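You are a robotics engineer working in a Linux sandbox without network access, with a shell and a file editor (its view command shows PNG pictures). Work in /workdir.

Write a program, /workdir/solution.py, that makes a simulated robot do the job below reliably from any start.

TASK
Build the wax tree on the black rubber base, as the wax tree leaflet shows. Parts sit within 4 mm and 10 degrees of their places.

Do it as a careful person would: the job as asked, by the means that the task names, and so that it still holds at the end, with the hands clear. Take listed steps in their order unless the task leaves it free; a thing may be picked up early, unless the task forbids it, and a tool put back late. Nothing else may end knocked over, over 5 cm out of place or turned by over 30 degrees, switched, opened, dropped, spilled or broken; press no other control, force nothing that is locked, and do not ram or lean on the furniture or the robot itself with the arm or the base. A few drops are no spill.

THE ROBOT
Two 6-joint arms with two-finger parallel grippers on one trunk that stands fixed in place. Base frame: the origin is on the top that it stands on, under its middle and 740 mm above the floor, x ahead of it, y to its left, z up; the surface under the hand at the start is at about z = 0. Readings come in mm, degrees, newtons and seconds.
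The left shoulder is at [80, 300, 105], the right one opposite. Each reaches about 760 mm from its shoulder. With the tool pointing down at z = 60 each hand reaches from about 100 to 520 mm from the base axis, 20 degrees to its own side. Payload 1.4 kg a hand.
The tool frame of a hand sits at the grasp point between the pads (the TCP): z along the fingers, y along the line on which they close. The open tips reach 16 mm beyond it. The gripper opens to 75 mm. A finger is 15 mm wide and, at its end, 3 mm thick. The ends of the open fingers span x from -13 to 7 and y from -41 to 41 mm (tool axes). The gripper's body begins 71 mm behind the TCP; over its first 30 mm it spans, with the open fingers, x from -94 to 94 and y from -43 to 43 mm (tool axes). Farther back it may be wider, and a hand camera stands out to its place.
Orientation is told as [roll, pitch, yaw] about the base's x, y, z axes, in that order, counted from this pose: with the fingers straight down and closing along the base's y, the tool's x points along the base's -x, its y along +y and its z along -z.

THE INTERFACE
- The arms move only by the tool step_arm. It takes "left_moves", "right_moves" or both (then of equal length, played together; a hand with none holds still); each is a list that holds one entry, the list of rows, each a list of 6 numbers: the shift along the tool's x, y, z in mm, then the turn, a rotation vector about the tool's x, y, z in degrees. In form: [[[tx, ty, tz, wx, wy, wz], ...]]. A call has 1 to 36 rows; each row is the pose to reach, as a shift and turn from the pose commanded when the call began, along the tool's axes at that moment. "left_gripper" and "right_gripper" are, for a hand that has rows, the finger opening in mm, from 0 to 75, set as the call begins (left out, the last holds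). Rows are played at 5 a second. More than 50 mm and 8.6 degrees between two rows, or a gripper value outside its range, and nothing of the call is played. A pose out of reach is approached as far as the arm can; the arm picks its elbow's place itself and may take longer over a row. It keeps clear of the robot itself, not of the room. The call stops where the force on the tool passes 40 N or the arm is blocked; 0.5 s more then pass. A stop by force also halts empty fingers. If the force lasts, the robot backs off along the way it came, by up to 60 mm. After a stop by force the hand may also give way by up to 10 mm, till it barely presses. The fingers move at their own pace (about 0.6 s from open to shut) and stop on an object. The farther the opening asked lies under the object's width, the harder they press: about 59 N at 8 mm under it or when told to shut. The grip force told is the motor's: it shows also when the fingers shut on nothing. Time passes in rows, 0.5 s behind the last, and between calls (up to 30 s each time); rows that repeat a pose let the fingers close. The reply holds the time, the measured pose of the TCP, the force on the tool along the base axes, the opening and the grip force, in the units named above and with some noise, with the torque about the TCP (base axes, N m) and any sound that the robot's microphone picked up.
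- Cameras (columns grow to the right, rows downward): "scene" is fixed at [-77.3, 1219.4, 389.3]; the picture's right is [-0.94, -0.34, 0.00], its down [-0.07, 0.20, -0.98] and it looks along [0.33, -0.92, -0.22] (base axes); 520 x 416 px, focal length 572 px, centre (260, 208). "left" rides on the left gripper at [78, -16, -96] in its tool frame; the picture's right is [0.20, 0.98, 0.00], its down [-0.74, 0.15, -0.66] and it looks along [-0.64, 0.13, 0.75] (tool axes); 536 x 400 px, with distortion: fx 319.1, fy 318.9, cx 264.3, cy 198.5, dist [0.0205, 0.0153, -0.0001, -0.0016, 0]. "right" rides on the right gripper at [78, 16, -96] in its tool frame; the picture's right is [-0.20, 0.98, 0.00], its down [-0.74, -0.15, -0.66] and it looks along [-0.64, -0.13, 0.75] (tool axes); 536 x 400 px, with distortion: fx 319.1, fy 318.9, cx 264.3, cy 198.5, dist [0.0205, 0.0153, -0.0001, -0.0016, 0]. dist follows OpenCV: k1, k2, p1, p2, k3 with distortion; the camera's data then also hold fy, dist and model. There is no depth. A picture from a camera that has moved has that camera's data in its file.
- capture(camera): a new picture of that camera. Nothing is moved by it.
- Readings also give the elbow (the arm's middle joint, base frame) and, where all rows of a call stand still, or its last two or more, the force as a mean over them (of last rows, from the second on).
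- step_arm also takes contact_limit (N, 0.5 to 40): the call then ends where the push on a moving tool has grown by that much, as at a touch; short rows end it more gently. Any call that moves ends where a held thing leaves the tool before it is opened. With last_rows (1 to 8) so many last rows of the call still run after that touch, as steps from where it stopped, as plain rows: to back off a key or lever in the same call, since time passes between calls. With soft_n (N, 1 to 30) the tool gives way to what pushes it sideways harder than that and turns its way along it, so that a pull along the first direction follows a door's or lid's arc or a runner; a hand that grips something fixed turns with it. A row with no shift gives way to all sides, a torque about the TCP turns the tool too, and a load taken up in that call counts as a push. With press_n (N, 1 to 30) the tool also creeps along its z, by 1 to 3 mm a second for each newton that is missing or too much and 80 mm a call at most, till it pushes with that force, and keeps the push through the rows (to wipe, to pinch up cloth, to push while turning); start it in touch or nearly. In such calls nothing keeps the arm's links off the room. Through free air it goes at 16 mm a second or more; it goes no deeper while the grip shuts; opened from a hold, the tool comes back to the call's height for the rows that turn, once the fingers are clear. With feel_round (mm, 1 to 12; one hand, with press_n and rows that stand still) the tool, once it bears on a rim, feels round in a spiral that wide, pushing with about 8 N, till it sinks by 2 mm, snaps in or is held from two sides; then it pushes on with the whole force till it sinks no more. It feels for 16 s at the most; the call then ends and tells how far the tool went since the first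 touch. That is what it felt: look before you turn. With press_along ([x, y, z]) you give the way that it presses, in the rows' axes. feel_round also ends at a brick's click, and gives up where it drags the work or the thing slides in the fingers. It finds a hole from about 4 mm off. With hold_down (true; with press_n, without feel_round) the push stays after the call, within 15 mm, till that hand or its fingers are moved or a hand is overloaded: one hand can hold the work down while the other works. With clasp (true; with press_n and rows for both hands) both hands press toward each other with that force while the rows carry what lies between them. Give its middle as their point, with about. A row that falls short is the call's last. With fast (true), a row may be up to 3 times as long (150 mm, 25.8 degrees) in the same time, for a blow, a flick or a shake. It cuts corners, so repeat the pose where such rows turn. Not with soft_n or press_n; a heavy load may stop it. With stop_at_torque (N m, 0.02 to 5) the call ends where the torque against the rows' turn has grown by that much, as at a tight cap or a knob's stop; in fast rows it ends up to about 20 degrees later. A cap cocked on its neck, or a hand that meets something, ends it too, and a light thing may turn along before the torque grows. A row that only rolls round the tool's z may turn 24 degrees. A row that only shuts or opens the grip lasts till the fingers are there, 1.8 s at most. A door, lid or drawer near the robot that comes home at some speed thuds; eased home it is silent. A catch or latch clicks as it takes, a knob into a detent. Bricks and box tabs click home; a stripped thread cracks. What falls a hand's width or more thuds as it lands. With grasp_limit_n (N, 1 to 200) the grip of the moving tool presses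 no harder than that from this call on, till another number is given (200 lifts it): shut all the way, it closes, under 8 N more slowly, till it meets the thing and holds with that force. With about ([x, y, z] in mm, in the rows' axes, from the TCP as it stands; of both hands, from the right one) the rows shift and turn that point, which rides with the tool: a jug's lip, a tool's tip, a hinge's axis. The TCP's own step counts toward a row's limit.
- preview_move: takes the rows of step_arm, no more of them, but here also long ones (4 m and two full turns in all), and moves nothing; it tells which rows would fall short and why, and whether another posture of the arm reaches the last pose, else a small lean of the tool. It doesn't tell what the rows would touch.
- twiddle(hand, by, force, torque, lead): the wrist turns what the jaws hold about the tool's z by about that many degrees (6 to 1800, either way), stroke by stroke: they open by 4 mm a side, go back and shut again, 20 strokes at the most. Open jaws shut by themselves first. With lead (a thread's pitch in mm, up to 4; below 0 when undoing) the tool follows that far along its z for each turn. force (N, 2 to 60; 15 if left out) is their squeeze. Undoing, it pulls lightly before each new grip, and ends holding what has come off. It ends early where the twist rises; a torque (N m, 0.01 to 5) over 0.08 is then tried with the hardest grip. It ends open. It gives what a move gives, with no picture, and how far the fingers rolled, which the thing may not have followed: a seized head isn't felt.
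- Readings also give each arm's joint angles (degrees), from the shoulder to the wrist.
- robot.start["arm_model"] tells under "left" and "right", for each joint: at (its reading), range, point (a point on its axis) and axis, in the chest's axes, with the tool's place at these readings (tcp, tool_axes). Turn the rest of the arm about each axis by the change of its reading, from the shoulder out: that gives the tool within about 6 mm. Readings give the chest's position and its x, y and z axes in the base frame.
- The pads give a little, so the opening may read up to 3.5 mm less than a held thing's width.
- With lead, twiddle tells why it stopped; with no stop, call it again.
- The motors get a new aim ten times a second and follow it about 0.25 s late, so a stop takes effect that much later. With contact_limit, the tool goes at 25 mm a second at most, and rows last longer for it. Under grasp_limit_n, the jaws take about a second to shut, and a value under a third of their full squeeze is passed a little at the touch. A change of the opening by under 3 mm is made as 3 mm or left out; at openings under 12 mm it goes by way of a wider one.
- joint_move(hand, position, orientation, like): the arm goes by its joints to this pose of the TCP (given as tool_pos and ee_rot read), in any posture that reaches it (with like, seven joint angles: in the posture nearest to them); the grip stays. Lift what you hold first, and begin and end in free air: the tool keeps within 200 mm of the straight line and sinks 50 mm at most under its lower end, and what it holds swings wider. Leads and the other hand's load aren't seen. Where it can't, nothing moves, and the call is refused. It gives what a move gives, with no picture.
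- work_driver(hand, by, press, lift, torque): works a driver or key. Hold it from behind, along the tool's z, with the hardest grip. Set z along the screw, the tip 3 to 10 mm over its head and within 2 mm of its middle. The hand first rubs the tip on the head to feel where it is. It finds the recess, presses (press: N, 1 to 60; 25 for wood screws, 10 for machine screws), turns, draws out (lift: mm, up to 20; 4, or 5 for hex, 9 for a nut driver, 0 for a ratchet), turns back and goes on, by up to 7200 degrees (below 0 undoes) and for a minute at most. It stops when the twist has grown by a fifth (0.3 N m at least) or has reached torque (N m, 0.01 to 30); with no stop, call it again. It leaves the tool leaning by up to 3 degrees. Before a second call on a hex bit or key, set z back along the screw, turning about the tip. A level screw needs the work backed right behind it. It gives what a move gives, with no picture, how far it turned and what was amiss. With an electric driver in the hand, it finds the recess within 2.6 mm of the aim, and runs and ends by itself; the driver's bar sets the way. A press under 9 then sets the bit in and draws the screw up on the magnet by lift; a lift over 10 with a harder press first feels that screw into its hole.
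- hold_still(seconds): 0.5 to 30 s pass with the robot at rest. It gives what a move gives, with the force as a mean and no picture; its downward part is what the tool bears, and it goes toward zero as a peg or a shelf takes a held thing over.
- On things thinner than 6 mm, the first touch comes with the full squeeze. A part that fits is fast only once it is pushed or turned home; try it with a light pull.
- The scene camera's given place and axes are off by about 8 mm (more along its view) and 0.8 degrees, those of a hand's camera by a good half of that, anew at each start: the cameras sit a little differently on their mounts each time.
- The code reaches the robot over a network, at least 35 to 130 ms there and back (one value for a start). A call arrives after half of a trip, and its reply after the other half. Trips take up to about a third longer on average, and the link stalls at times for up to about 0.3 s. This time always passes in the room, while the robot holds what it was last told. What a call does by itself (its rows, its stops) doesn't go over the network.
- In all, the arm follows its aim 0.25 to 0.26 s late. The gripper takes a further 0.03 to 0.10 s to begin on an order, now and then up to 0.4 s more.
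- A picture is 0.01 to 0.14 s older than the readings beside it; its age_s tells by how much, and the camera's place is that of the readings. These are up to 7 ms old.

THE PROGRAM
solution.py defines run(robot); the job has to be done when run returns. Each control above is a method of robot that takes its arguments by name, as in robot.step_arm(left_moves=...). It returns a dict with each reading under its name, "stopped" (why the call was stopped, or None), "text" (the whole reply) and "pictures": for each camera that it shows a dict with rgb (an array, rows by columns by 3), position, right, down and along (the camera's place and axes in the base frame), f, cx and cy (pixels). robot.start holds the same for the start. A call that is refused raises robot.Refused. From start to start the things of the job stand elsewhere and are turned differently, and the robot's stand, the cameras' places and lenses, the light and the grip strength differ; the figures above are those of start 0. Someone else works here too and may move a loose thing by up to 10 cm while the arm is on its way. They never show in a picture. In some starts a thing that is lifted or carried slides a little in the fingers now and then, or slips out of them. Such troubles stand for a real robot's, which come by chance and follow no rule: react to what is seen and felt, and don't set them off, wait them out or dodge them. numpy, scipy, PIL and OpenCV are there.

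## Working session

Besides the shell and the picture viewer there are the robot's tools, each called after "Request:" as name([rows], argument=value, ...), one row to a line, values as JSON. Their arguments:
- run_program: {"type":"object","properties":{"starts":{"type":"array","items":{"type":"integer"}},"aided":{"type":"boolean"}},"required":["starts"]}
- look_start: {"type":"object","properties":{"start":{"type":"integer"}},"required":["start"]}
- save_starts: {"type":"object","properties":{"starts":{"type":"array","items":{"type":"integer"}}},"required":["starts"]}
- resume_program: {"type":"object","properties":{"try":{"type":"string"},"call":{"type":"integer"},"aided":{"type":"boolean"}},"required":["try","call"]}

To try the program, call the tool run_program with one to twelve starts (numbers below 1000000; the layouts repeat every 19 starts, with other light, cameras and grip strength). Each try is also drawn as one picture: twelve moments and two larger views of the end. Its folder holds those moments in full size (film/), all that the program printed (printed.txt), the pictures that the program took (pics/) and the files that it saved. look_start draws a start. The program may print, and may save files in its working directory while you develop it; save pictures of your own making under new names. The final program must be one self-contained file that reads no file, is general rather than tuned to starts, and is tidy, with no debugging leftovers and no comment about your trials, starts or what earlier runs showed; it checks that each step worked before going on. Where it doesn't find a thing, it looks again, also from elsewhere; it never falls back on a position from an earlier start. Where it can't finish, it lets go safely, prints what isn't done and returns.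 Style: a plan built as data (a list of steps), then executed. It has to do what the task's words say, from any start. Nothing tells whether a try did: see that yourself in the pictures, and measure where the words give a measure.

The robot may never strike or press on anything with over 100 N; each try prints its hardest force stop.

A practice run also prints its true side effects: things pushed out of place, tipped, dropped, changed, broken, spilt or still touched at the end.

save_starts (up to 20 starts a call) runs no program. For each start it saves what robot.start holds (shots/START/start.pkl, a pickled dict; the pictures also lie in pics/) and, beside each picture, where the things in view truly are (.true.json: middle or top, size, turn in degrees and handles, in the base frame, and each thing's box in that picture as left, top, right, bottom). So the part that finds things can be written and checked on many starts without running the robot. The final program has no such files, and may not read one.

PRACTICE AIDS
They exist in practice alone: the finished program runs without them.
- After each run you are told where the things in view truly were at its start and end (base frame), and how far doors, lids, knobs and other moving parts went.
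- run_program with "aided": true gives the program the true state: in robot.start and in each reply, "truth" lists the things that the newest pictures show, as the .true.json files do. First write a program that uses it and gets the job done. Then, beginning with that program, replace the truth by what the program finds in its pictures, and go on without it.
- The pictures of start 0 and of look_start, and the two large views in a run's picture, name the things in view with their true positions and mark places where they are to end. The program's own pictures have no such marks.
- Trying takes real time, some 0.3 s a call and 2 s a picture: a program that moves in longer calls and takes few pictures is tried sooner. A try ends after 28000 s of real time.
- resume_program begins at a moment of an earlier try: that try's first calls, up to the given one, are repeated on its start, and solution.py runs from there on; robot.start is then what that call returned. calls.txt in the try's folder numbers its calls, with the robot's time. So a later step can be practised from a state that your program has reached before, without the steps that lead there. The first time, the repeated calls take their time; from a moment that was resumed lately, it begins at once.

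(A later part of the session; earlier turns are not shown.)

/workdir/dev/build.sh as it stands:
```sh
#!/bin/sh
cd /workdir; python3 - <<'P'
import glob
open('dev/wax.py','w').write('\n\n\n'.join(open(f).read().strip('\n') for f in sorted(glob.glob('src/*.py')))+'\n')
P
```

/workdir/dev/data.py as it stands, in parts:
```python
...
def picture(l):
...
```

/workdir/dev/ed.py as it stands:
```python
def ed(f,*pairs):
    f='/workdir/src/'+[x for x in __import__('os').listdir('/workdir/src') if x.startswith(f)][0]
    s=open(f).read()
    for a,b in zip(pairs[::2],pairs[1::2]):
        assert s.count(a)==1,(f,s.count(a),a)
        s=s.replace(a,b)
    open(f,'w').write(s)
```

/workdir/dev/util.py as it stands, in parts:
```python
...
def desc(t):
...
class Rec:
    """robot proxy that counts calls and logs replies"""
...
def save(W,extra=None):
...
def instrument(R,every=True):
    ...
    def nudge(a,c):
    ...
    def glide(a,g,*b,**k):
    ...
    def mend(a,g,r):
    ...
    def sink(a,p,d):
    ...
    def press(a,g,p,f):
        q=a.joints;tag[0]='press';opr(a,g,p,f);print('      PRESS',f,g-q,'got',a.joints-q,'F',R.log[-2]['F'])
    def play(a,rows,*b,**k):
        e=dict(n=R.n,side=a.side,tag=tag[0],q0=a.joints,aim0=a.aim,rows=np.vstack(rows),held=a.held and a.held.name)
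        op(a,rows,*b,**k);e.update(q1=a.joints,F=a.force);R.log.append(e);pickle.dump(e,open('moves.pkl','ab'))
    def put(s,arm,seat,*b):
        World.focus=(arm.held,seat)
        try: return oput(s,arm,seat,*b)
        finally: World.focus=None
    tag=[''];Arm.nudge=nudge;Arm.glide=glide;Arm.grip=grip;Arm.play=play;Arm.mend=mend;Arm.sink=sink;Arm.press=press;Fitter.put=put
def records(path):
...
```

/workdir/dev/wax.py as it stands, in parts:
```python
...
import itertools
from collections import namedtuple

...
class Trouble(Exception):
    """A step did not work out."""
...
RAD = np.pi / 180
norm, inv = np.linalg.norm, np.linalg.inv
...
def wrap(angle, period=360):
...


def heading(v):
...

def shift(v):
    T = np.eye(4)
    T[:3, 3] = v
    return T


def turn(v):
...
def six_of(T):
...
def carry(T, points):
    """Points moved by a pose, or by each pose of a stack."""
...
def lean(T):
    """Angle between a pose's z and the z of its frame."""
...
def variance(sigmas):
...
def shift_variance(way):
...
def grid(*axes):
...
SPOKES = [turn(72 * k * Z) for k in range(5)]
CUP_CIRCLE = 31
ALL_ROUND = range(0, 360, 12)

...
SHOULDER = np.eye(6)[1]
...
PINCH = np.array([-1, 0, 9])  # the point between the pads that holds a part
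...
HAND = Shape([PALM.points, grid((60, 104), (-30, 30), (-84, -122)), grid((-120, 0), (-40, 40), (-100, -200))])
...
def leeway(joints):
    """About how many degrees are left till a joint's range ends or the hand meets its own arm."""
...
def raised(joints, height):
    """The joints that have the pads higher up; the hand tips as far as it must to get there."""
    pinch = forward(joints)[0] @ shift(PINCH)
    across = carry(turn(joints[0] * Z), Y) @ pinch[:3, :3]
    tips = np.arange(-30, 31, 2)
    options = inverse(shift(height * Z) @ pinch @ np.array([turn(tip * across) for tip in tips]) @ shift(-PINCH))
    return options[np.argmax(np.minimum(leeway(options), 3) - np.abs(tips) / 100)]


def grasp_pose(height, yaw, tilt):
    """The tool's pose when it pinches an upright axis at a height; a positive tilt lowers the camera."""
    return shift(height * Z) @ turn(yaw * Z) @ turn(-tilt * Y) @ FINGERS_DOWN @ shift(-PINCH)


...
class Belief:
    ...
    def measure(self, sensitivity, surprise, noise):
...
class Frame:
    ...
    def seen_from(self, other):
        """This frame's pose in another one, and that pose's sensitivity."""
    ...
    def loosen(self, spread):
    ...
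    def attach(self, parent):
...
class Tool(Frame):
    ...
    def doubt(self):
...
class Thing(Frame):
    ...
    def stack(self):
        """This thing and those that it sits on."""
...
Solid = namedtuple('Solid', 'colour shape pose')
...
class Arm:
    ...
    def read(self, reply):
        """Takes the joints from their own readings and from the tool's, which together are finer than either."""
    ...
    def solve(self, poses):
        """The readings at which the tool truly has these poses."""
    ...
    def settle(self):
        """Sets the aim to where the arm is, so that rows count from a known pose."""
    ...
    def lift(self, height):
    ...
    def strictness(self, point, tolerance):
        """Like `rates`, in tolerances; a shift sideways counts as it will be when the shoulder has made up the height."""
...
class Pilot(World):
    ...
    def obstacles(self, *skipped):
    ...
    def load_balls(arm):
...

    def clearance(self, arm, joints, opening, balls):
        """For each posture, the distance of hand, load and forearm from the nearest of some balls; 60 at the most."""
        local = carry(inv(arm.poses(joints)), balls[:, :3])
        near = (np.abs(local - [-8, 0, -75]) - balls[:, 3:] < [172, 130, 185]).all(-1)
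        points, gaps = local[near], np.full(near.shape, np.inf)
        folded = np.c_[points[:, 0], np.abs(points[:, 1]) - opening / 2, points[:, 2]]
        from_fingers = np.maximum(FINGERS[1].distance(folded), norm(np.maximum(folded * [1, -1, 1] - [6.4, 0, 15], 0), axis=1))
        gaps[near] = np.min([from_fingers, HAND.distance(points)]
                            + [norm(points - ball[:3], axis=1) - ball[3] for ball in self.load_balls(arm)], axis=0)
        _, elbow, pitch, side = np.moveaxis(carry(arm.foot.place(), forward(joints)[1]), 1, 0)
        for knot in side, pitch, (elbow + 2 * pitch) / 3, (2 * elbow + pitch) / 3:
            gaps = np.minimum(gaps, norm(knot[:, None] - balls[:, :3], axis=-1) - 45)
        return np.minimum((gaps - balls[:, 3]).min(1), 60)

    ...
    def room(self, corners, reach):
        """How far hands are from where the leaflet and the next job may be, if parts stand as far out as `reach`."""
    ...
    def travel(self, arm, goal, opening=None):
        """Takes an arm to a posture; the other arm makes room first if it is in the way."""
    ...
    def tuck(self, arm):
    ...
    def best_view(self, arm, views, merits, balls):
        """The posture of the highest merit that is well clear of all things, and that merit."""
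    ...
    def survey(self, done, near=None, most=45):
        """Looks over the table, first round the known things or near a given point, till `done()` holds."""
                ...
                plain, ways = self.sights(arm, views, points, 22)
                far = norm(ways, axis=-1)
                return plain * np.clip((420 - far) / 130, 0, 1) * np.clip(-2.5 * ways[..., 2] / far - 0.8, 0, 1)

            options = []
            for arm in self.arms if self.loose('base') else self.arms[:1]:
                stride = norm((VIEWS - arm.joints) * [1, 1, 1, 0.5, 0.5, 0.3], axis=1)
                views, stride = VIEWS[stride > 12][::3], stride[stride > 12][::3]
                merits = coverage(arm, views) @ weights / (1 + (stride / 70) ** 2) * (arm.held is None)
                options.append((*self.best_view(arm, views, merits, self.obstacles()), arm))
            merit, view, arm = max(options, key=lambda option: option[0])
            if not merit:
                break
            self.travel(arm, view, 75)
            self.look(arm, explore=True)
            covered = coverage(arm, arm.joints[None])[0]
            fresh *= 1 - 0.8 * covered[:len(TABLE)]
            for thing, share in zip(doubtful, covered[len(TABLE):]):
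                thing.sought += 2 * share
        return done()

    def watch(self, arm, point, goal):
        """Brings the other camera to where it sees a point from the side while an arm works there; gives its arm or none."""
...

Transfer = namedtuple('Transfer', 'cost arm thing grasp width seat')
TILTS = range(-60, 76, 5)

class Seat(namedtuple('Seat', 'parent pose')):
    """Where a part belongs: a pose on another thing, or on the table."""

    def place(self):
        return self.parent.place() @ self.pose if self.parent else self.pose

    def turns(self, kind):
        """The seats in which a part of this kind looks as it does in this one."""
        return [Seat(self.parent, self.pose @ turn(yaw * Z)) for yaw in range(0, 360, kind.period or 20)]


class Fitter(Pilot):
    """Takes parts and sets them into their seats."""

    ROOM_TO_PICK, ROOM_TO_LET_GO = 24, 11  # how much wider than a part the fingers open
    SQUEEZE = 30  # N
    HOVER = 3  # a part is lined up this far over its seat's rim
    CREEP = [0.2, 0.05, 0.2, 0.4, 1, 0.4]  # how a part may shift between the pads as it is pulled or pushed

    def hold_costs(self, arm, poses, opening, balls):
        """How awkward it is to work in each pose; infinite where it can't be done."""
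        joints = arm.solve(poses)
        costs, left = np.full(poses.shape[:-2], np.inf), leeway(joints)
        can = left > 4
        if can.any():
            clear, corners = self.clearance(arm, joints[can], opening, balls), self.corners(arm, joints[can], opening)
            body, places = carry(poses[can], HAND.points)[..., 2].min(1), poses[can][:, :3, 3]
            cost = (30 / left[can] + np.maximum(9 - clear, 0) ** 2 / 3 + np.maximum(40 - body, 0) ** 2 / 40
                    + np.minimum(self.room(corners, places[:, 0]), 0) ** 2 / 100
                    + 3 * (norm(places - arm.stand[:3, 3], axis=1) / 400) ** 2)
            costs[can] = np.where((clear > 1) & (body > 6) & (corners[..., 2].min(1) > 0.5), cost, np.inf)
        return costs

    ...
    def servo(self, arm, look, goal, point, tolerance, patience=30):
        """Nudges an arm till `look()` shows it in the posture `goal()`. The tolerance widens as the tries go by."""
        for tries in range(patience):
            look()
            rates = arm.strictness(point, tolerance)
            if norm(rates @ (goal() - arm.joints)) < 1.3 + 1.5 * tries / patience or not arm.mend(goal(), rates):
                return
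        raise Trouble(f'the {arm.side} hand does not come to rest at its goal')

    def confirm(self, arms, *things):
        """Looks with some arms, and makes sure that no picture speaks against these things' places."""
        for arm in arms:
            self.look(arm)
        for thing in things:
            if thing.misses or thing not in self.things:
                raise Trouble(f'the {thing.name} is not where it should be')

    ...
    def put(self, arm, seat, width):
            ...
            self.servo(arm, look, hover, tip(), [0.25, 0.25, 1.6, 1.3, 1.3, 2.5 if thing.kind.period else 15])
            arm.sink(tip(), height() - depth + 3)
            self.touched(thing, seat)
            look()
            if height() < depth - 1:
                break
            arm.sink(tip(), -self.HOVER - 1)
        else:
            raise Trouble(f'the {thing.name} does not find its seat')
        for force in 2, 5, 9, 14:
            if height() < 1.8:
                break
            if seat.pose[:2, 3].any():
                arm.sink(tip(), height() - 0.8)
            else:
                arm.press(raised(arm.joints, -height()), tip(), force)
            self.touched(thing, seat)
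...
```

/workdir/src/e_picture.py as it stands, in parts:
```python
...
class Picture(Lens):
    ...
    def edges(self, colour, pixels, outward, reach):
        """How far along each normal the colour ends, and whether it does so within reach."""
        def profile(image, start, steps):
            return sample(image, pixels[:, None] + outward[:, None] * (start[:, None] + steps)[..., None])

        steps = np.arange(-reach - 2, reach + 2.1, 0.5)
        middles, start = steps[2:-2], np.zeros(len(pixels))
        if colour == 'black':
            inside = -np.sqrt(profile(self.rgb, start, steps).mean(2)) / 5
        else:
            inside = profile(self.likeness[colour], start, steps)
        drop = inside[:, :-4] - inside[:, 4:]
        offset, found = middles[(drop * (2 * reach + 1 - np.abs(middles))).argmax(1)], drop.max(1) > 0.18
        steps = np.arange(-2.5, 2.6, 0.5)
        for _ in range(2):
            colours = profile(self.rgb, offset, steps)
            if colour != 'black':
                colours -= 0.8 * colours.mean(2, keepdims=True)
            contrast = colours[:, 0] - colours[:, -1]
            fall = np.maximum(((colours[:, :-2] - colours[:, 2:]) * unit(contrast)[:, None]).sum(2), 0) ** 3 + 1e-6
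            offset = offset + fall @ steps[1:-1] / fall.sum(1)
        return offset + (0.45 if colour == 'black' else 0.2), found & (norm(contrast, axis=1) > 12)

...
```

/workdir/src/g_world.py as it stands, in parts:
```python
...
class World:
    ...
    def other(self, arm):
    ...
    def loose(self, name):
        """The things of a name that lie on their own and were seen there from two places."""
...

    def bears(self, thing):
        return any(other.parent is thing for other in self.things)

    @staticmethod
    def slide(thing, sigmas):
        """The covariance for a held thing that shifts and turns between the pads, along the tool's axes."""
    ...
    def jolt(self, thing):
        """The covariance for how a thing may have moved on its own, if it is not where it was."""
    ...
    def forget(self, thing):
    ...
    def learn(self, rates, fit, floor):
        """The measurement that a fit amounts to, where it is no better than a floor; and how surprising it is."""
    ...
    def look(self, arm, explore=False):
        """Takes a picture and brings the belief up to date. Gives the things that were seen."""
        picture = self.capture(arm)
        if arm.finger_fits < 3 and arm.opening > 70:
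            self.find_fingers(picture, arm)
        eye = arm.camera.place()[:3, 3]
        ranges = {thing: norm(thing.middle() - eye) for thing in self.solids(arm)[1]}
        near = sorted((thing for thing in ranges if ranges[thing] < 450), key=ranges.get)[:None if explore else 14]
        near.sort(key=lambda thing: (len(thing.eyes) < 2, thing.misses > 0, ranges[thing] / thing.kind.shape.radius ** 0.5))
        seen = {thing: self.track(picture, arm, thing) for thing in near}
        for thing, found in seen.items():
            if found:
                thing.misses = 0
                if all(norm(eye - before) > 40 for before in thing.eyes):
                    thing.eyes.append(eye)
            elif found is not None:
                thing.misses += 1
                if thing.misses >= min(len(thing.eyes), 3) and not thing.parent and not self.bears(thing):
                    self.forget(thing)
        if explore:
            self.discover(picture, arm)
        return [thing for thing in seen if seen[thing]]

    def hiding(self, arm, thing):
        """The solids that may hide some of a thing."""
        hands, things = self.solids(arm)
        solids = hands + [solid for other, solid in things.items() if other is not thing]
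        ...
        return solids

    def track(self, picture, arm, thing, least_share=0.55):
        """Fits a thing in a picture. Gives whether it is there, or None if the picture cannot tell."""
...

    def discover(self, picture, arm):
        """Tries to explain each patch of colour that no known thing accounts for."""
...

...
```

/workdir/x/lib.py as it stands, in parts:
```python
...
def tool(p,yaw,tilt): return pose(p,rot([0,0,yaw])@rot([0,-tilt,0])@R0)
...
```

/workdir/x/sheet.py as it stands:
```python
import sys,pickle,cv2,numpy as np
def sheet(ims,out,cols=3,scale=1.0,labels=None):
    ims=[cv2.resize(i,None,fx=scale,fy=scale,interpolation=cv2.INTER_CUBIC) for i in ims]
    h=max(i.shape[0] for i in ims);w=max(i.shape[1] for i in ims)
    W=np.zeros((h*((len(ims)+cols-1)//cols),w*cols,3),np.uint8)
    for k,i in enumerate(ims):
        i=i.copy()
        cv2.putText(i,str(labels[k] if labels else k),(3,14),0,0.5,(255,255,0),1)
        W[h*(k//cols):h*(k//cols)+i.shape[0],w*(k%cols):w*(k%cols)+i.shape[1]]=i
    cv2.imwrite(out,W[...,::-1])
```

```bash
cd /workdir/dev && cat > e1.py <<'E'
from ed import ed
ed('e_',"            colours = profile(self.rgb, offset, steps)\n","""            colours = profile(self.rgb, offset, steps)
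            colours *= (colours / (colours.mean((1, 2), keepdims=True) + 1)) ** 0.4 / 1.4  # blur favours the bright side
""","(0.45 if colour == 'black' else 0.2)","(0.15 if colour == 'black' else 0.07)")
s=open('../src/g_world.py').read()
a=s.index('        seen = {thing: self.track');b=s.index('    def hiding')
s=s[:a]+'''        seen = []
        for thing in near:
            found = self.track(picture, arm, thing, seen)
            if found:
                seen.append(thing)
                thing.misses = 0
                if all(norm(eye - before) > 40 for before in thing.eyes):
                    thing.eyes.append(eye)
            elif found is not None:
                thing.misses += 1
                if thing.misses >= min(len(thing.eyes), 3) and not thing.parent and not self.borne(thing):
                    self.forget(thing)
        if explore:
            self.discover(picture, arm)
        return seen

'''+s[b:]
a=s.index('    def track');b=s.index('    def discover')
s=s[:a]+'''    def track(self, picture, arm, thing, seen):
        """Fits a thing in a picture that has shown others. Gives whether it is there, or None if the picture cannot tell."""
        kind = thing.kind
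        pose, rates = thing.seen_from(arm.camera)
        solid, others = Solid(kind.colour, kind.shape, pose), self.hiding(arm, thing)
        spread, sight = rates @ self.belief.spread @ rates.T, inv(pose)[:3, 3]
        scale = picture.focal[0] / norm(sight)
        fit = picture.fit(solid, spread, others, search=scale * (np.diag(spread) @ [1, 1, 1, 0.3, 0.3, 0]) ** 0.5 > 3)
        if fit is None or fit.count < 0.45 * scale * kind.shape.radius:
            return None
        plain = fit.count > 1.2 * scale * kind.shape.radius and scale > 0.9
        movable = list(itertools.takewhile(lambda each: each not in seen, thing.stack()))
        if fit.share < 0.8:
            jolts = sum(rates[:, each.rows] @ self.jolt(each) @ rates[:, each.rows].T for each in movable)
            second = picture.fit(solid, 3 * spread + jolts, others, search=True)
            if second and second.share > max(fit.share + 0.1, 0.72) and second.count > 0.7 * fit.count:
                fit = second
        if fit.share < 0.62:
            return False if plain and fit.share < 0.5 else None
        floor = variance([0.05, 0.05, 0.05, 0.25, 0.25, 0.4 if kind.period else 1000]) + shift_variance(0.002 * sight)
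        for boldness in 0.3, 1, 4:
            measurement, oddness = self.learn(rates, fit, floor)
            if oddness < 25:
                break
            for each in movable:
                each.loosen(boldness * self.jolt(each))
            if not seen:
                arm.tool.doubt()
            if len(thing.eyes) < 3:
                thing.eyes.clear()
        self.belief.measure(*measurement)
        return True

'''+s[b:]
open('../src/g_world.py','w').write(s)
ed('g_','''    def bears(self, thing):
        return any(other.parent is thing for other in self.things)
''','''    def borne(self, thing):
        return [other for other in self.things if thing in other.stack()[1:]]
''')
ed('b_','range(0, 360, 12)','range(0, 360, 10)')
E
python3 e1.py; cat > ../src/i_skills.py <<'E'
# ---------------------------------------------------------------- picking and putting

Transfer = namedtuple('Transfer', 'cost arm thing grasp width seat', defaults=[None] * 5)
NO_TRANSFER = Transfer(np.inf)


def cheapest(transfers):
    return min(transfers, key=lambda transfer: transfer.cost, default=NO_TRANSFER)


class Seat(namedtuple('Seat', 'parent pose')):
    """Where a part belongs: a pose on another thing, or on the table."""

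    def place(self):
        return self.parent.place() @ self.pose if self.parent else self.pose

    def turns(self, kind):
        """The seats in which a part of this kind looks as it does in this one."""
        return [Seat(self.parent, self.pose @ turn(yaw * Z)) for yaw in range(0, 360, kind.period or 20)]

    def offset(self, thing):
        """How far a thing is beside the seat and above it, and by how much it is tilted and turned."""
        pose = inv(self.place()) @ thing.place()
        return norm(pose[:2, 3]), pose[2, 3], lean(pose), abs(wrap(heading(pose[:3, 0]), thing.kind.period or 1))


class Fitter(Pilot):
    """Takes parts and sets them into their seats."""

    ROOM_TO_PICK, ROOM_ON_TREE = 24, 12  # how much wider than a part the fingers open
    SQUEEZE = 30  # N
    HOVER = 3  # a part is lined up this far over its seat's rim
    CREEP = [0.2, 0.05, 0.2, 0.4, 1, 0.4]  # how a part may shift between the pads as it is pulled or pushed

    def hold_costs(self, arm, poses, opening, balls):
        """How awkward it is to work in each pose; infinite where it can't be done."""
        joints = arm.solve(poses)
        costs, left = np.full(poses.shape[:-2], np.inf), leeway(joints)
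        can = left > 4
        if can.any():
            clear, corners = self.clearance(arm, joints[can], opening, balls, False), self.corners(arm, joints[can], opening)
            body, places = carry(poses[can], HAND.points)[..., 2].min(1), poses[can][:, :3, 3]
            cost = (30 / left[can] + np.maximum(9 - clear, 0) ** 2 / 3 + np.maximum(40 - body, 0) ** 2 / 40
                    + np.minimum(self.room(corners, places[:, 0]), 0) ** 2 / 100
                    + 3 * (norm(places - arm.stand[:3, 3], axis=1) / 400) ** 2)
            costs[can] = np.where((clear > 1) & (body > 2), cost, np.inf)
        return costs

    def gape(self, thing, width):
        return width + (self.ROOM_ON_TREE if thing.parent else self.ROOM_TO_PICK)

    @staticmethod
    def grasps(kind, grip, place):
        """The tool's poses on a part for one of its grips, with the tips off the ground, and how awkward each is."""
        choices = grid(grip.headings, range(-60, 76, 5) if lean(place) < 30 else range(-120, 121, 3))
        poses = place @ grasp_pose(grip.height, *choices.T)
        tips = carry(poses, grid((-6, 6.4), (-grip.width / 2 - 12, grip.width / 2 + 12), [14.8]))[..., 2].min(1)
        rise = np.maximum(carry(place, kind.shape.points)[:, 2].min() + 0.7 - tips, 0)
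        poses[:, 2, 3] += rise
        good = np.abs(poses[:, 2, 1]) < 0.2
        return inv(place) @ poses[good], (grip.cost + rise + np.minimum(((choices[:, 1] - 22) / 14) ** 2, 25))[good]

    def transfers(self, thing, place, seats):
        """For each seat the easiest way to get a thing into it from a place with one grasp."""
        best, balls = [NO_TRANSFER] * len(seats), self.obstacles(thing)
        for arm, grip in itertools.product(self.arms, thing.kind.grips):
            grasps, costs = self.grasps(thing.kind, grip, place)
            if len(grasps):
                costs += self.hold_costs(arm, place @ grasps, self.gape(thing, grip.width), balls)
            can = np.isfinite(costs)
            if can.any():
                best = [cheapest([rival, self.delivery(arm, thing, grasps[can], costs[can], grip.width, seat, balls)])
                        for rival, seat in zip(best, seats)]
        return best

    def delivery(self, arm, thing, grasps, costs, width, seat, balls):
        """The best of some grasps for working at a seat."""
        turns = seat.turns(thing.kind)
        poses = np.array([turned.place() for turned in turns])[:, None] @ grasps
        costs = costs + self.hold_costs(arm, poses, width + self.ROOM_ON_TREE, balls)
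        way, grasp = np.unravel_index(costs.argmin(), costs.shape)
        return Transfer(costs.min(), arm, thing, grasps[grasp], width, turns[way])

    def servo(self, arm, look, goal, point, tolerance, patience=30):
        """Nudges an arm till `look()` shows it in the posture `goal()`. The tolerance widens as the tries go by."""
        for tries in range(patience):
            look()
            rates = arm.strictness(point, tolerance)
            if norm(rates @ (goal() - arm.joints)) < 1.3 + 1.5 * tries / patience or not arm.mend(goal(), rates):
                return
        raise Trouble(f'the {arm.side} hand does not come to rest at its goal')

    def confirm(self, arms, *things):
        """Looks with some arms, and makes sure that their pictures do not speak against these things' places."""
        seen = [thing for arm in arms for thing in self.look(arm)]
        for thing in things:
            if thing not in self.things or thing.misses and thing not in seen:
                raise Trouble(f'the {thing.name} is not where it should be')

    def shake(self, thing):
        """Allows for what a touch may have done to a thing and to all below it."""
        for each in thing.stack():
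            each.loosen(self.jolt(each) * (0.05 if each.parent else 0.005))

    def pick(self, arm, thing, grasp, width):
        def goal():
            return arm.solve(thing.place() @ grasp)

        def look():
            self.confirm([arm], thing)

        self.travel(arm, raised(goal(), 65), self.gape(thing, width))
        for height in 32, 3:
            look()
            arm.glide(raised(goal(), height), pace=0.6)
        self.servo(arm, look, goal, PINCH, [0.9, 0.9, 1.5, 2, 2, 3])
        arm.grip(0, grasp_limit_n=self.SQUEEZE)
        self.shake(thing)
        if not width - 4 < arm.opening < width + 4:
            arm.grip(self.gape(thing, width))
            raise Trouble(f'the fingers did not close on the {thing.name}')
        thing.attach(arm.tool)
        arm.held = thing
        thing.loosen(self.slide(thing, [0.4, 1.2, 0.4, 2, 1.5, 3]))
        look()
        arm.lift(55)
        thing.loosen(self.slide(thing, self.CREEP))
        look()

    def release(self, arm, parent):
        thing = arm.held
        arm.grip(arm.opening + self.ROOM_ON_TREE)
        thing.attach(parent)
        arm.held = None

    def lay(self, arm, pose):
        """Lays the held thing down on the table."""
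        thing = arm.held
        self.travel(arm, raised(arm.solve(pose @ inv(thing.pose)), 45))
        self.confirm([arm], thing)
        arm.glide(raised(arm.solve(pose @ inv(thing.pose)), 2), pace=0.4, straight=True)
        self.release(arm, None)
        thing.pose = shift((pose[2, 3] - thing.pose[2, 3]) * Z) @ thing.pose
        thing.loosen(variance([1.5, 1.5, 1.5, 3, 3, 3]))
        arm.lift(55)
        self.look(arm)

    def put(self, arm, seat):
        """Lines the held part up over its seat, lowers it well into it, and lets go. The tree is loose and bears no push."""
        thing, depth = arm.held, arm.held.kind.depth

        def tip():
            return thing.pose[:3, 3]

        def entry():
            return arm.solve(seat.place() @ shift((depth - 1) * Z) @ inv(thing.pose))

        def hover():
            return entry() + SHOULDER * (self.HOVER + 1) / arm.rates(tip())[2, 1]

        def height():
            return seat.offset(thing)[1]

        def look():
            self.confirm(eyes, thing, seat.parent)

        def feel():
            thing.loosen(self.slide(thing, self.CREEP))
            self.shake(seat.parent)
            look()

        def enter():
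            self.servo(arm, look, hover, tip(), [0.25, 0.25, 1.6, 1.3, 1.3, 1.7 if thing.kind.period else 15])
            above = arm.joints
            for _ in range(3):
                arm.sink(tip(), height() - depth + 4.2)
                feel()
                beside = seat.offset(thing)[0]
                if height() < depth - 2.5 and beside < 2.5:
                    return True
                if beside > (0.9 if height() > depth - 1.2 else 2.5):
                    break
            arm.nudge((above - arm.joints) * SHOULDER)
            feel()
            return False

        self.travel(arm, raised(entry(), 45))
        self.confirm([arm], thing, seat.parent)
        eyes = [arm] + self.watch(arm, carry(seat.place(), (depth + 5) * Z), entry())
        look()
        arm.glide(raised(entry(), 7), pace=0.6, straight=True)
        if not any(enter() for _ in range(4)):
            raise Trouble(f'the {thing.name} does not find its seat')
        for force in [] if thing.kind.foot else [0, 2, 6]:
            if height() < 3.5:
                break
            way = arm.rates(tip())[:3, 1]
            if not force and (height() - 2) * norm(way[:2]) < -way[2]:
                arm.sink(tip(), height() - 2)
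            else:
                arm.press(raised(arm.joints, 1 - height()), tip(), force)
            feel()
        self.release(arm, seat.parent)
        thing.pose = shift(-height() * Z) @ thing.pose
        thing.loosen(variance([0.3, 0.3, 2, 3, 3, 3]))
        self.shake(seat.parent)
        self.confirm(eyes)
        arm.lift(50)
        self.shake(thing)
        look()
E
cat > ../src/j_plan.py <<'E'
# ---------------------------------------------------------------- the job

Step = namedtuple('Step', 'part count seats')  # the seats are poses on the top part of the trunk

CUPS = [spoke @ shift([0, CUP_CIRCLE, 3.4]) for spoke in SPOKES]
PLAN = [
    Step('button', 1, [shift(8.1 * Z)]),
    Step('wheel', 1, [shift(30 * Z) @ turn(yaw * Z) for yaw in range(0, 72, 6)]),
    Step('ring', 5, CUPS),
    Step('wheel', 1, [shift(46 * Z)]),
    Step('crescent', 5, CUPS),
    Step('wheel', 1, [shift(46 * Z)]),
    Step('drop', 5, CUPS),
    Step('star', 1, [shift(46 * Z) @ spoke for spoke in SPOKES]),
]


class Builder(Fitter):
    """Works through a plan, and sets right what goes wrong on the way."""

    WELL_SEATED = (2.5, 2.5, 10, 6)  # bounds for `Seat.offset`
    SPARE_TRIES = 14

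    def __init__(self, robot, plan):
        super().__init__(robot)
        self.left = list(plan)

    def top(self):
        """The highest part of the trunk that an earlier step has set."""
        trunk = [thing for thing in self.things if thing.stack()[-1].name == 'base' and not thing.kind.foot]
        height = 1 + sum(step.count == 1 for step in PLAN[:len(PLAN) - len(self.left)])
        return max((thing for thing in trunk if len(thing.stack()) <= height), key=lambda thing: (len(thing.stack()), len(thing.eyes)))

    def missing(self):
        """The names of the parts that have not been found."""
        wanted = Counter(['base'] + [step.part for step in PLAN for _ in range(step.count)])
        return wanted - Counter(thing.name for thing in self.things if thing.parent or len(thing.eyes) > 1)

    def outlook(self, seat):
        """How awkward the patterns of the later steps will be if this step's part goes into a seat."""
        cost = 0
        for step in self.left[1:]:
            seats = [Seat(seat.parent, seat.pose @ pose) for pose in step.seats]
            if step.count == 1:
                seat = seats[0]
            elif self.loose(step.part):
                parts = sorted(self.loose(step.part), key=lambda thing: thing.pose[0, 3])
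                thing = parts[len(parts) // 2]
                cost += sum(min(transfer.cost, 60) ** 2 / 30 for transfer in self.transfers(thing, thing.pose, seats))
        return cost

    def choose(self, step, things, seats):
        """The next transfer: the easiest where there is a choice, and the hardest first where all have to be made."""
        table = [self.transfers(thing, thing.place(), seats) for thing in things]
        by_seat = [cheapest(column) for column in zip(*table)]
        if step.count == 1:
            return min(by_seat, key=lambda transfer: transfer.cost + (
                self.outlook(transfer.seat) if transfer.arm and len(seats) > 1 else 0))
        possible = [transfer for transfer in by_seat + [cheapest(row) for row in table] if transfer.cost < np.inf]
        return max(possible, key=lambda transfer: transfer.cost, default=NO_TRANSFER)

    def advance(self, step):
        """Sets one more part of a step, or sets one again that is askew. Tells whether the step was complete."""
        top = self.top()
        seats = [Seat(top, pose) for pose in step.seats]
        sitting = {thing: min(seats, key=lambda seat: sum(seat.offset(thing)))
                   for thing in self.things if thing.parent is top and thing.name == step.part}
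        askew = [thing for thing, seat in sitting.items() if np.greater(seat.offset(thing), self.WELL_SEATED).any()]
        free = [seat for seat in seats if not any(seat is taken for taken in sitting.values())]
        if len(sitting) >= step.count and not askew:
            return True
        arm = next((arm for arm in self.arms if arm.held), None)
        if arm is None:
            if len(sitting) >= step.count:
                transfer = self.choose(step, askew[:1], [sitting[askew[0]]])
            else:
                transfer = self.choose(step, self.loose(step.part), free)
            if transfer.cost == np.inf:
                raise Trouble(f'no hand can bring a {step.part} to its seat')
            arm, free = transfer.arm, [transfer.seat]
            self.pick(arm, transfer.thing, transfer.grasp, transfer.width)
        transfer = cheapest(self.delivery(arm, arm.held, inv(arm.held.pose)[None], 0, arm.opening, seat, self.obstacles(arm.held))
                            for seat in free)
        if transfer.cost == np.inf:
            raise Trouble(f'the {step.part} sits badly in the hand')
        self.put(arm, transfer.seat)
        return False

    def recover(self):
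        """Gets the hands clear after a mishap, and drops the beliefs that have proved wrong."""
        for arm in self.arms:
            if arm.held and arm.opening < 3:
                self.forget(arm.held)
            if self.clearance(arm, arm.joints[None], arm.opening, self.obstacles(arm.held))[0] < 15 or arm.tool.place()[2, 3] < 70:
                arm.lift(45)
            self.look(arm, explore=True)
        for thing in list(self.things):
            if thing.misses > 1 and not self.borne(thing) and not isinstance(thing.parent, Tool):
                self.forget(thing)

    def do(self, step):
        troubled = False
        for _ in range(step.count + self.SPARE_TRIES):
            try:
                if troubled:
                    self.recover()
                self.survey(lambda: not self.missing())
                if self.advance(step):
                    return True
                troubled = False
            except (Trouble, self.robot.Refused) as trouble:
                print(f'Setting a {step.part}: {trouble}.')
                troubled = True
        return False

    def build(self):
        for arm in self.arms:
            arm.settle()
            self.look(arm, explore=True)
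        while self.left and self.do(self.left[0]):
            self.left.pop(0)
        for arm in self.arms:
            self.tuck(arm)


def run(robot):
    builder = Builder(robot, PLAN)
    builder.build()
E
python3 - <<'E'
from ed import ed
ed('a_',"import namedtuple","import Counter, namedtuple",
'''    T = np.eye(4)
    T[:3, :3] = cv2.Rodrigues(np.asarray(v, float) * RAD)[0]
    return T
''','''    """The pose for a rotation vector, or a stack of poses for many."""
    v = np.asarray(v, float) * RAD
    T = np.zeros(v.shape[:-1] + (4, 4))
    T[..., :3, :3], T[..., 3, 3] = cv2.Rodrigues(v)[0] if v.ndim == 1 else Rotation.from_rotvec(v).as_matrix(), 1
    return T
''')
ed('c_',"turn(yaw * Z) @ turn(-tilt * Y)","turn(np.multiply.outer(yaw, Z)) @ turn(np.multiply.outer(tilt, -Y))","np.array([turn(tip * across) for tip in tips])","turn(np.outer(tips, across))")
ed('h_',"def clearance(self, arm, joints, opening, balls):","def clearance(self, arm, joints, opening, balls, load=True):",
"for ball in self.load_balls(arm)], axis=0)","for ball in self.load_balls(arm) if load], axis=0)",
" / (1 + (stride / 70) ** 2) * (arm.held is None)"," / (1 + (stride / 70) ** 2) * (0.3 if arm.held else 1)",
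"self.best_view(arm, views, merits, self.obstacles()), arm)","self.best_view(arm, views, merits, self.obstacles(arm.held)), arm)",
"self.travel(arm, view, 75)","self.travel(arm, view, None if arm.held else 75)")
s=open('util.py').read()
s=s.replace("    tag=['']","""    opick=Fitter.pick;oadv=Builder.advance
    def pick(s,arm,t,g,w):
        print('PICK',R.n,arm.side,desc(t),'width',w,'tilt %.0f'%((180-lean(g))*-np.sign(g[2,0])));opick(s,arm,t,g,w);print('in hand',six_of(t.pose@g))
    def advance(s,step):
        save(s);print('TREE',' '.join(f'{t.name[:2]}({t.pose[2,3]:.1f} l{lean(t.pose):.0f} y{wrap(heading(t.pose[:3,0]),36):.0f})' for t in s.things if isinstance(t.parent,Thing)))
        return oadv(s,step)
    Fitter.pick=pick;Builder.advance=advance
    tag=['']""")
open('util.py','w').write(s)
E
sh build.sh; cat > ../solution.py <<'E'
import sys; sys.path.insert(0,'/workdir/dev')
from util import *
import traceback
def run(robot):
    R=Rec(robot);instrument(R)
    try: wax.run(R)
    except Exception: traceback.print_exc(file=sys.stdout)
    print('\n'*60+' '*3000)
E
```

```text
(no output)
```

Request:
run_program(starts=[19,1,2,3], aided=true)

```text
start 19: the program ran to its end; ended at 884 s after 699 calls; force stops 0; side effects: none; picture: runs/018_start19/film.png
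truly, at the start (base frame, mm): rubber sprue base middle [385.0, 41.0, 13.0], turned 142.0 degrees; wax sprue button middle [147.0, 178.0, 21.0], turned -57.0 degrees; wax runner wheel middle [281.0, 267.0, 29.0], turned -57.0 degrees; wax ring pattern middle [292.0, -172.0, 24.0], turned -96.0 degrees; wax ring pattern middle [338.0, -177.0, 24.0], turned -96.0 degrees; wax ring pattern middle [384.0, -181.0, 24.0], turned -96.0 degrees; wax ring pattern middle [430.0, -186.0, 24.0], turned -96.0 degrees; wax ring pattern middle [475.0, -190.0, 24.0], turned -96.0 degrees; wax runner wheel middle [416.0, 433.0, 29.0], turned -86.0 degrees; wax crescent pattern middle [297.0, -122.0, 20.0], turned -96.0 degrees; wax crescent pattern middle [343.0, -127.0, 20.0], turned -96.0 degrees; wax crescent pattern middle [389.0, -132.0, 20.0], turned -96.0 degrees; wax crescent pattern middle [435.0, -136.0, 20.0], turned -96.0 degrees; wax crescent pattern middle [480.0, -141.0, 20.0], turned -96.0 degrees; wax runner wheel middle [419.0, 335.0, 29.0], turned -81.0 degrees; wax drop pattern middle [244.0, 166.0, 24.0], turned -87.0 degrees
truly, at the end (base frame, mm): rubber sprue base middle [385.0, 41.0, 13.0], turned 142.0 degrees; wax sprue button middle [385.0, 41.0, 28.0], turned -98.0 degrees; wax runner wheel middle [384.0, 39.0, 66.0], turned -20.0 degrees; wax ring pattern middle [411.0, 59.0, 60.0], turned -55.0 degrees; wax ring pattern middle [376.0, 72.0, 60.0], turned -164.0 degrees; wax ring pattern middle [410.0, 24.0, 60.0], turned -124.0 degrees; wax ring pattern middle [376.0, 11.0, 60.0], turned 155.0 degrees; wax ring pattern middle [354.0, 43.0, 60.0], turned -92.0 degrees; wax runner wheel middle [383.0, 44.0, 158.0], turned -163.0 degrees; wax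 crescent pattern middle [410.0, 58.0, 102.0], turned -56.0 degrees; wax crescent pattern middle [377.0, 71.0, 102.0], turned -165.0 degrees; wax crescent pattern middle [373.0, 12.0, 102.0], turned 164.0 degrees; wax crescent pattern middle [409.0, 22.0, 102.0], turned -126.0 degrees; wax crescent pattern middle [354.0, 43.0, 102.0], turned -96.0 degrees; wax runner wheel middle [382.0, 42.0, 112.0], turned -93.0 degrees; wax drop pattern middle [410.0, 24.0, 151.0], turned -123.0 degrees

start 1: the program ran to its end; ended at 932 s after 709 calls; force stops 0; side effects: none; picture: runs/018_start1/film.png
truly, at the start (base frame, mm): rubber sprue base middle [365.0, 10.0, 13.0], turned -90.0 degrees; wax sprue button middle [408.0, 95.0, 21.0], turned 163.0 degrees; wax runner wheel middle [198.0, 305.0, 29.0], turned -34.0 degrees; wax ring pattern middle [182.0, -194.0, 24.0], turned -82.0 degrees; wax ring pattern middle [228.0, -188.0, 24.0], turned -82.0 degrees; wax ring pattern middle [273.0, -182.0, 24.0], turned -82.0 degrees; wax ring pattern middle [319.0, -176.0, 24.0], turned -82.0 degrees; wax ring pattern middle [364.0, -170.0, 24.0], turned -82.0 degrees; wax runner wheel middle [154.0, 172.0, 29.0], turned -49.0 degrees; wax crescent pattern middle [221.0, -138.0, 20.0], turned -82.0 degrees; wax crescent pattern middle [267.0, -132.0, 20.0], turned -82.0 degrees; wax crescent pattern middle [312.0, -126.0, 20.0], turned -82.0 degrees; wax crescent pattern middle [358.0, -120.0, 20.0], turned -82.0 degrees; wax runner wheel middle [327.0, 329.0, 29.0], turned 153.0 degrees; wax drop pattern middle [396.0, 166.0, 24.0], turned -94.0 degrees; wax drop pattern middle [442.0, 163.0, 24.0], turned -94.0 degrees
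truly, at the end (base frame, mm): rubber sprue base middle [365.0, 10.0, 13.0], turned -90.0 degrees; wax runner wheel middle [365.0, 14.0, 158.0], turned -171.0 degrees; wax runner wheel middle [367.0, 8.0, 66.0], turned 47.0 degrees; wax drop pattern middle [335.0, 13.0, 151.0], turned -98.0 degrees; wax drop pattern middle [393.0, 23.0, 151.0], turned -67.0 degrees; wax drop pattern middle [360.0, 41.0, 151.0], turned 8.0 degrees; wax drop pattern middle [353.0, -18.0, 151.0], turned -22.0 degrees; wax star pattern middle [365.0, 10.0, 199.0], turned 44.0 degrees; pronged bar middle [350.0, -324.0, 9.0], turned 0.0 degrees; wide pattern board middle [270.0, -157.0, 7.0], turned -82.0 degrees; pronged bar middle [350.0, -380.0, 9.0], turned 0.0 degrees; pronged bar middle [350.0, -436.0, 9.0], turned 0.0 degrees; narrow pattern board middle [352.0, 169.0, 7.0], turned -94.0 degrees; sprue block middle [225.0, 20.0, 9.0], turned -90.0 degrees; hook block middle [225.0, -610.0, 10.0], turned -90.0 degrees; plating rack frame middle [390.0, -610.0, 108.0], turned -90.0 degrees

start 2: the program ran to its end; ended at 923 s after 667 calls; force stops 0; side effects: none; picture: runs/018_start2/film.png
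truly, at the start (base frame, mm): rubber sprue base middle [375.0, 365.0, 13.0], turned 49.0 degrees; wax sprue button middle [103.0, 146.0, 21.0], turned 23.0 degrees; wax runner wheel middle [120.0, 492.0, 29.0], turned 6.0 degrees; wax ring pattern middle [282.0, 132.0, 24.0], turned -83.0 degrees; wax ring pattern middle [327.0, 137.0, 24.0], turned -83.0 degrees; wax ring pattern middle [373.0, 143.0, 24.0], turned -83.0 degrees; wax ring pattern middle [419.0, 148.0, 24.0], turned -83.0 degrees; wax ring pattern middle [464.0, 153.0, 24.0], turned -83.0 degrees; wax runner wheel middle [295.0, 592.0, 29.0], turned -88.0 degrees; wax crescent pattern middle [276.0, 182.0, 20.0], turned -83.0 degrees; wax crescent pattern middle [322.0, 187.0, 20.0], turned -83.0 degrees; wax crescent pattern middle [367.0, 192.0, 20.0], turned -83.0 degrees; wax crescent pattern middle [413.0, 198.0, 20.0], turned -83.0 degrees; wax crescent pattern middle [459.0, 203.0, 20.0], turned -83.0 degrees; wax runner wheel middle [416.0, 628.0, 29.0], turned -83.0 degrees; wax drop pattern middle [283.0, 492.0, 24.0], turned -90.0 degrees
truly, at the end (base frame, mm): rubber sprue base middle [375.0, 365.0, 13.0], turned 49.0 degrees; wax runner wheel middle [372.0, 367.0, 66.0], turned -130.0 degrees; wax ring pattern middle [405.0, 363.0, 60.0], turned 88.0 degrees; wax ring pattern middle [384.0, 336.0, 60.0], turned 14.0 degrees; wax ring pattern middle [348.0, 348.0, 60.0], turned -58.0 degrees; wax ring pattern middle [350.0, 383.0, 60.0], turned 55.0 degrees; wax runner wheel middle [372.0, 367.0, 112.0], turned -130.0 degrees; wax crescent pattern middle [406.0, 363.0, 102.0], turned 86.0 degrees; wax crescent pattern middle [386.0, 394.0, 102.0], turned -23.0 degrees; wax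 crescent pattern middle [382.0, 335.0, 102.0], turned 13.0 degrees; wax crescent pattern middle [351.0, 385.0, 102.0], turned 55.0 degrees; wax crescent pattern middle [349.0, 349.0, 102.0], turned -59.0 degrees; wax runner wheel middle [372.0, 367.0, 158.0], turned -134.0 degrees; wax drop pattern middle [284.0, 492.0, 24.0], turned -90.0 degrees; wax drop pattern middle [354.0, 387.0, 151.0], turned -135.0 degrees; wax drop pattern middle [404.0, 359.0, 151.0], turned -99.0 degrees

start 3: the program ran to its end; ended at 683 s after 509 calls; force stops 0; side effects: none; picture: runs/018_start3/film.png
truly, at the start (base frame, mm): rubber sprue base middle [374.0, -38.0, 13.0], turned -166.0 degrees; wax sprue button middle [156.0, -22.0, 21.0], turned -140.0 degrees; wax runner wheel middle [168.0, 272.0, 29.0], turned -138.0 degrees; wax ring pattern middle [391.0, -255.0, 24.0], turned -82.0 degrees; wax runner wheel middle [371.0, 263.0, 29.0], turned 75.0 degrees; wax crescent pattern middle [383.0, -206.0, 20.0], turned -82.0 degrees; wax runner wheel middle [535.0, 275.0, 29.0], turned -109.0 degrees; wax drop pattern middle [169.0, 88.0, 24.0], turned -92.0 degrees; wax drop pattern middle [215.0, 87.0, 24.0], turned -92.0 degrees; wax star pattern middle [270.0, 8.0, 24.0], turned -104.0 degrees; pronged bar middle [350.0, -374.0, 9.0], turned 0.0 degrees; wide pattern board middle [296.0, -244.0, 7.0], turned -82.0 degrees; pronged bar middle [350.0, -430.0, 9.0], turned 0.0 degrees; pronged bar middle [350.0, -486.0, 9.0], turned 0.0 degrees; narrow pattern board middle [260.0, 85.0, 7.0], turned -92.0 degrees; wax tree leaflet middle [599.0, -83.0, 133.0], turned -88.0 degrees
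truly, at the end (base frame, mm): rubber sprue base middle [374.0, -38.0, 13.0], turned -166.0 degrees; wax sprue button middle [374.0, -37.0, 28.0], turned 144.0 degrees; wax runner wheel middle [168.0, 272.0, 29.0], turned -138.0 degrees; wax ring pattern middle [404.0, -31.0, 60.0], turned 103.0 degrees; wax ring pattern middle [352.0, -59.0, 60.0], turned 136.0 degrees; wax ring pattern middle [388.0, -65.0, 60.0], turned 23.0 degrees; wax runner wheel middle [378.0, -37.0, 66.0], turned 99.0 degrees; wax crescent pattern middle [389.0, -66.0, 102.0], turned -154.0 degrees; wax runner wheel middle [375.0, -34.0, 112.0], turned 169.0 degrees; wax drop pattern middle [169.0, 88.0, 24.0], turned -92.0 degrees; wax drop pattern middle [215.0, 87.0, 24.0], turned -92.0 degrees; wax drop pattern middle [306.0, 83.0, 24.0], turned -92.0 degrees; wax drop pattern middle [352.0, 81.0, 24.0], turned -92.0 degrees; wax star pattern middle [270.0, 8.0, 24.0], turned -104.0 degrees; wide pattern board middle [300.0, -243.0, 7.0], turned -82.0 degrees; pronged bar middle [350.0, -374.0, 9.0], turned 0.0 degrees
```

```bash
cd /workdir && ls && ls src dev runs | head -120 && wc -l src/* && cat dev/lg.sh dev/build.sh solution.py
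```

```text
dev
pics
runs
shots
solution.py
src
start0
v
x
dev:
__pycache__
build.sh
data.py
e1.py
ed.py
ev.py
lg.sh
sh.py
t.py
t1.py
t2.py
t3.py
t4.py
util.py
wax.py

runs:
002_start0
003_start0
004_start0
005_start0
005_start19
006_start19
007_start19
008_start19
009_start19
010_start5
011_start5
012_start19
013_start19
014_start19
015_start19
016_start19
017_start19
018_start1
018_start19
018_start2
018_start3

src:
a_geometry.py
b_shapes.py
c_kinematics.py
d_belief.py
e_picture.py
f_arm.py
g_world.py
h_pilot.py
i_skills.py
j_plan.py
  101 src/a_geometry.py
  157 src/b_shapes.py
  104 src/c_kinematics.py
  129 src/d_belief.py
  180 src/e_picture.py
  158 src/f_arm.py
  212 src/g_world.py
  193 src/h_pilot.py
  210 src/i_skills.py
  128 src/j_plan.py
 1572 total
#!/bin/sh
# lg.sh run : compact log
cat /workdir/runs/$(printf %03d $1)_start${2:-*}/printed.txt | grep -v '^ *$'
#!/bin/sh
cd /workdir; python3 - <<'P'
import glob
open('dev/wax.py','w').write('\n\n\n'.join(open(f).read().strip('\n') for f in sorted(glob.glob('src/*.py')))+'\n')
P
import sys; sys.path.insert(0,'/workdir/dev')
from util import *
import traceback
def run(robot):
    R=Rec(robot);instrument(R)
    try: wax.run(R)
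    except Exception: traceback.print_exc(file=sys.stdout)
    print('\n'*60+' '*3000)
```

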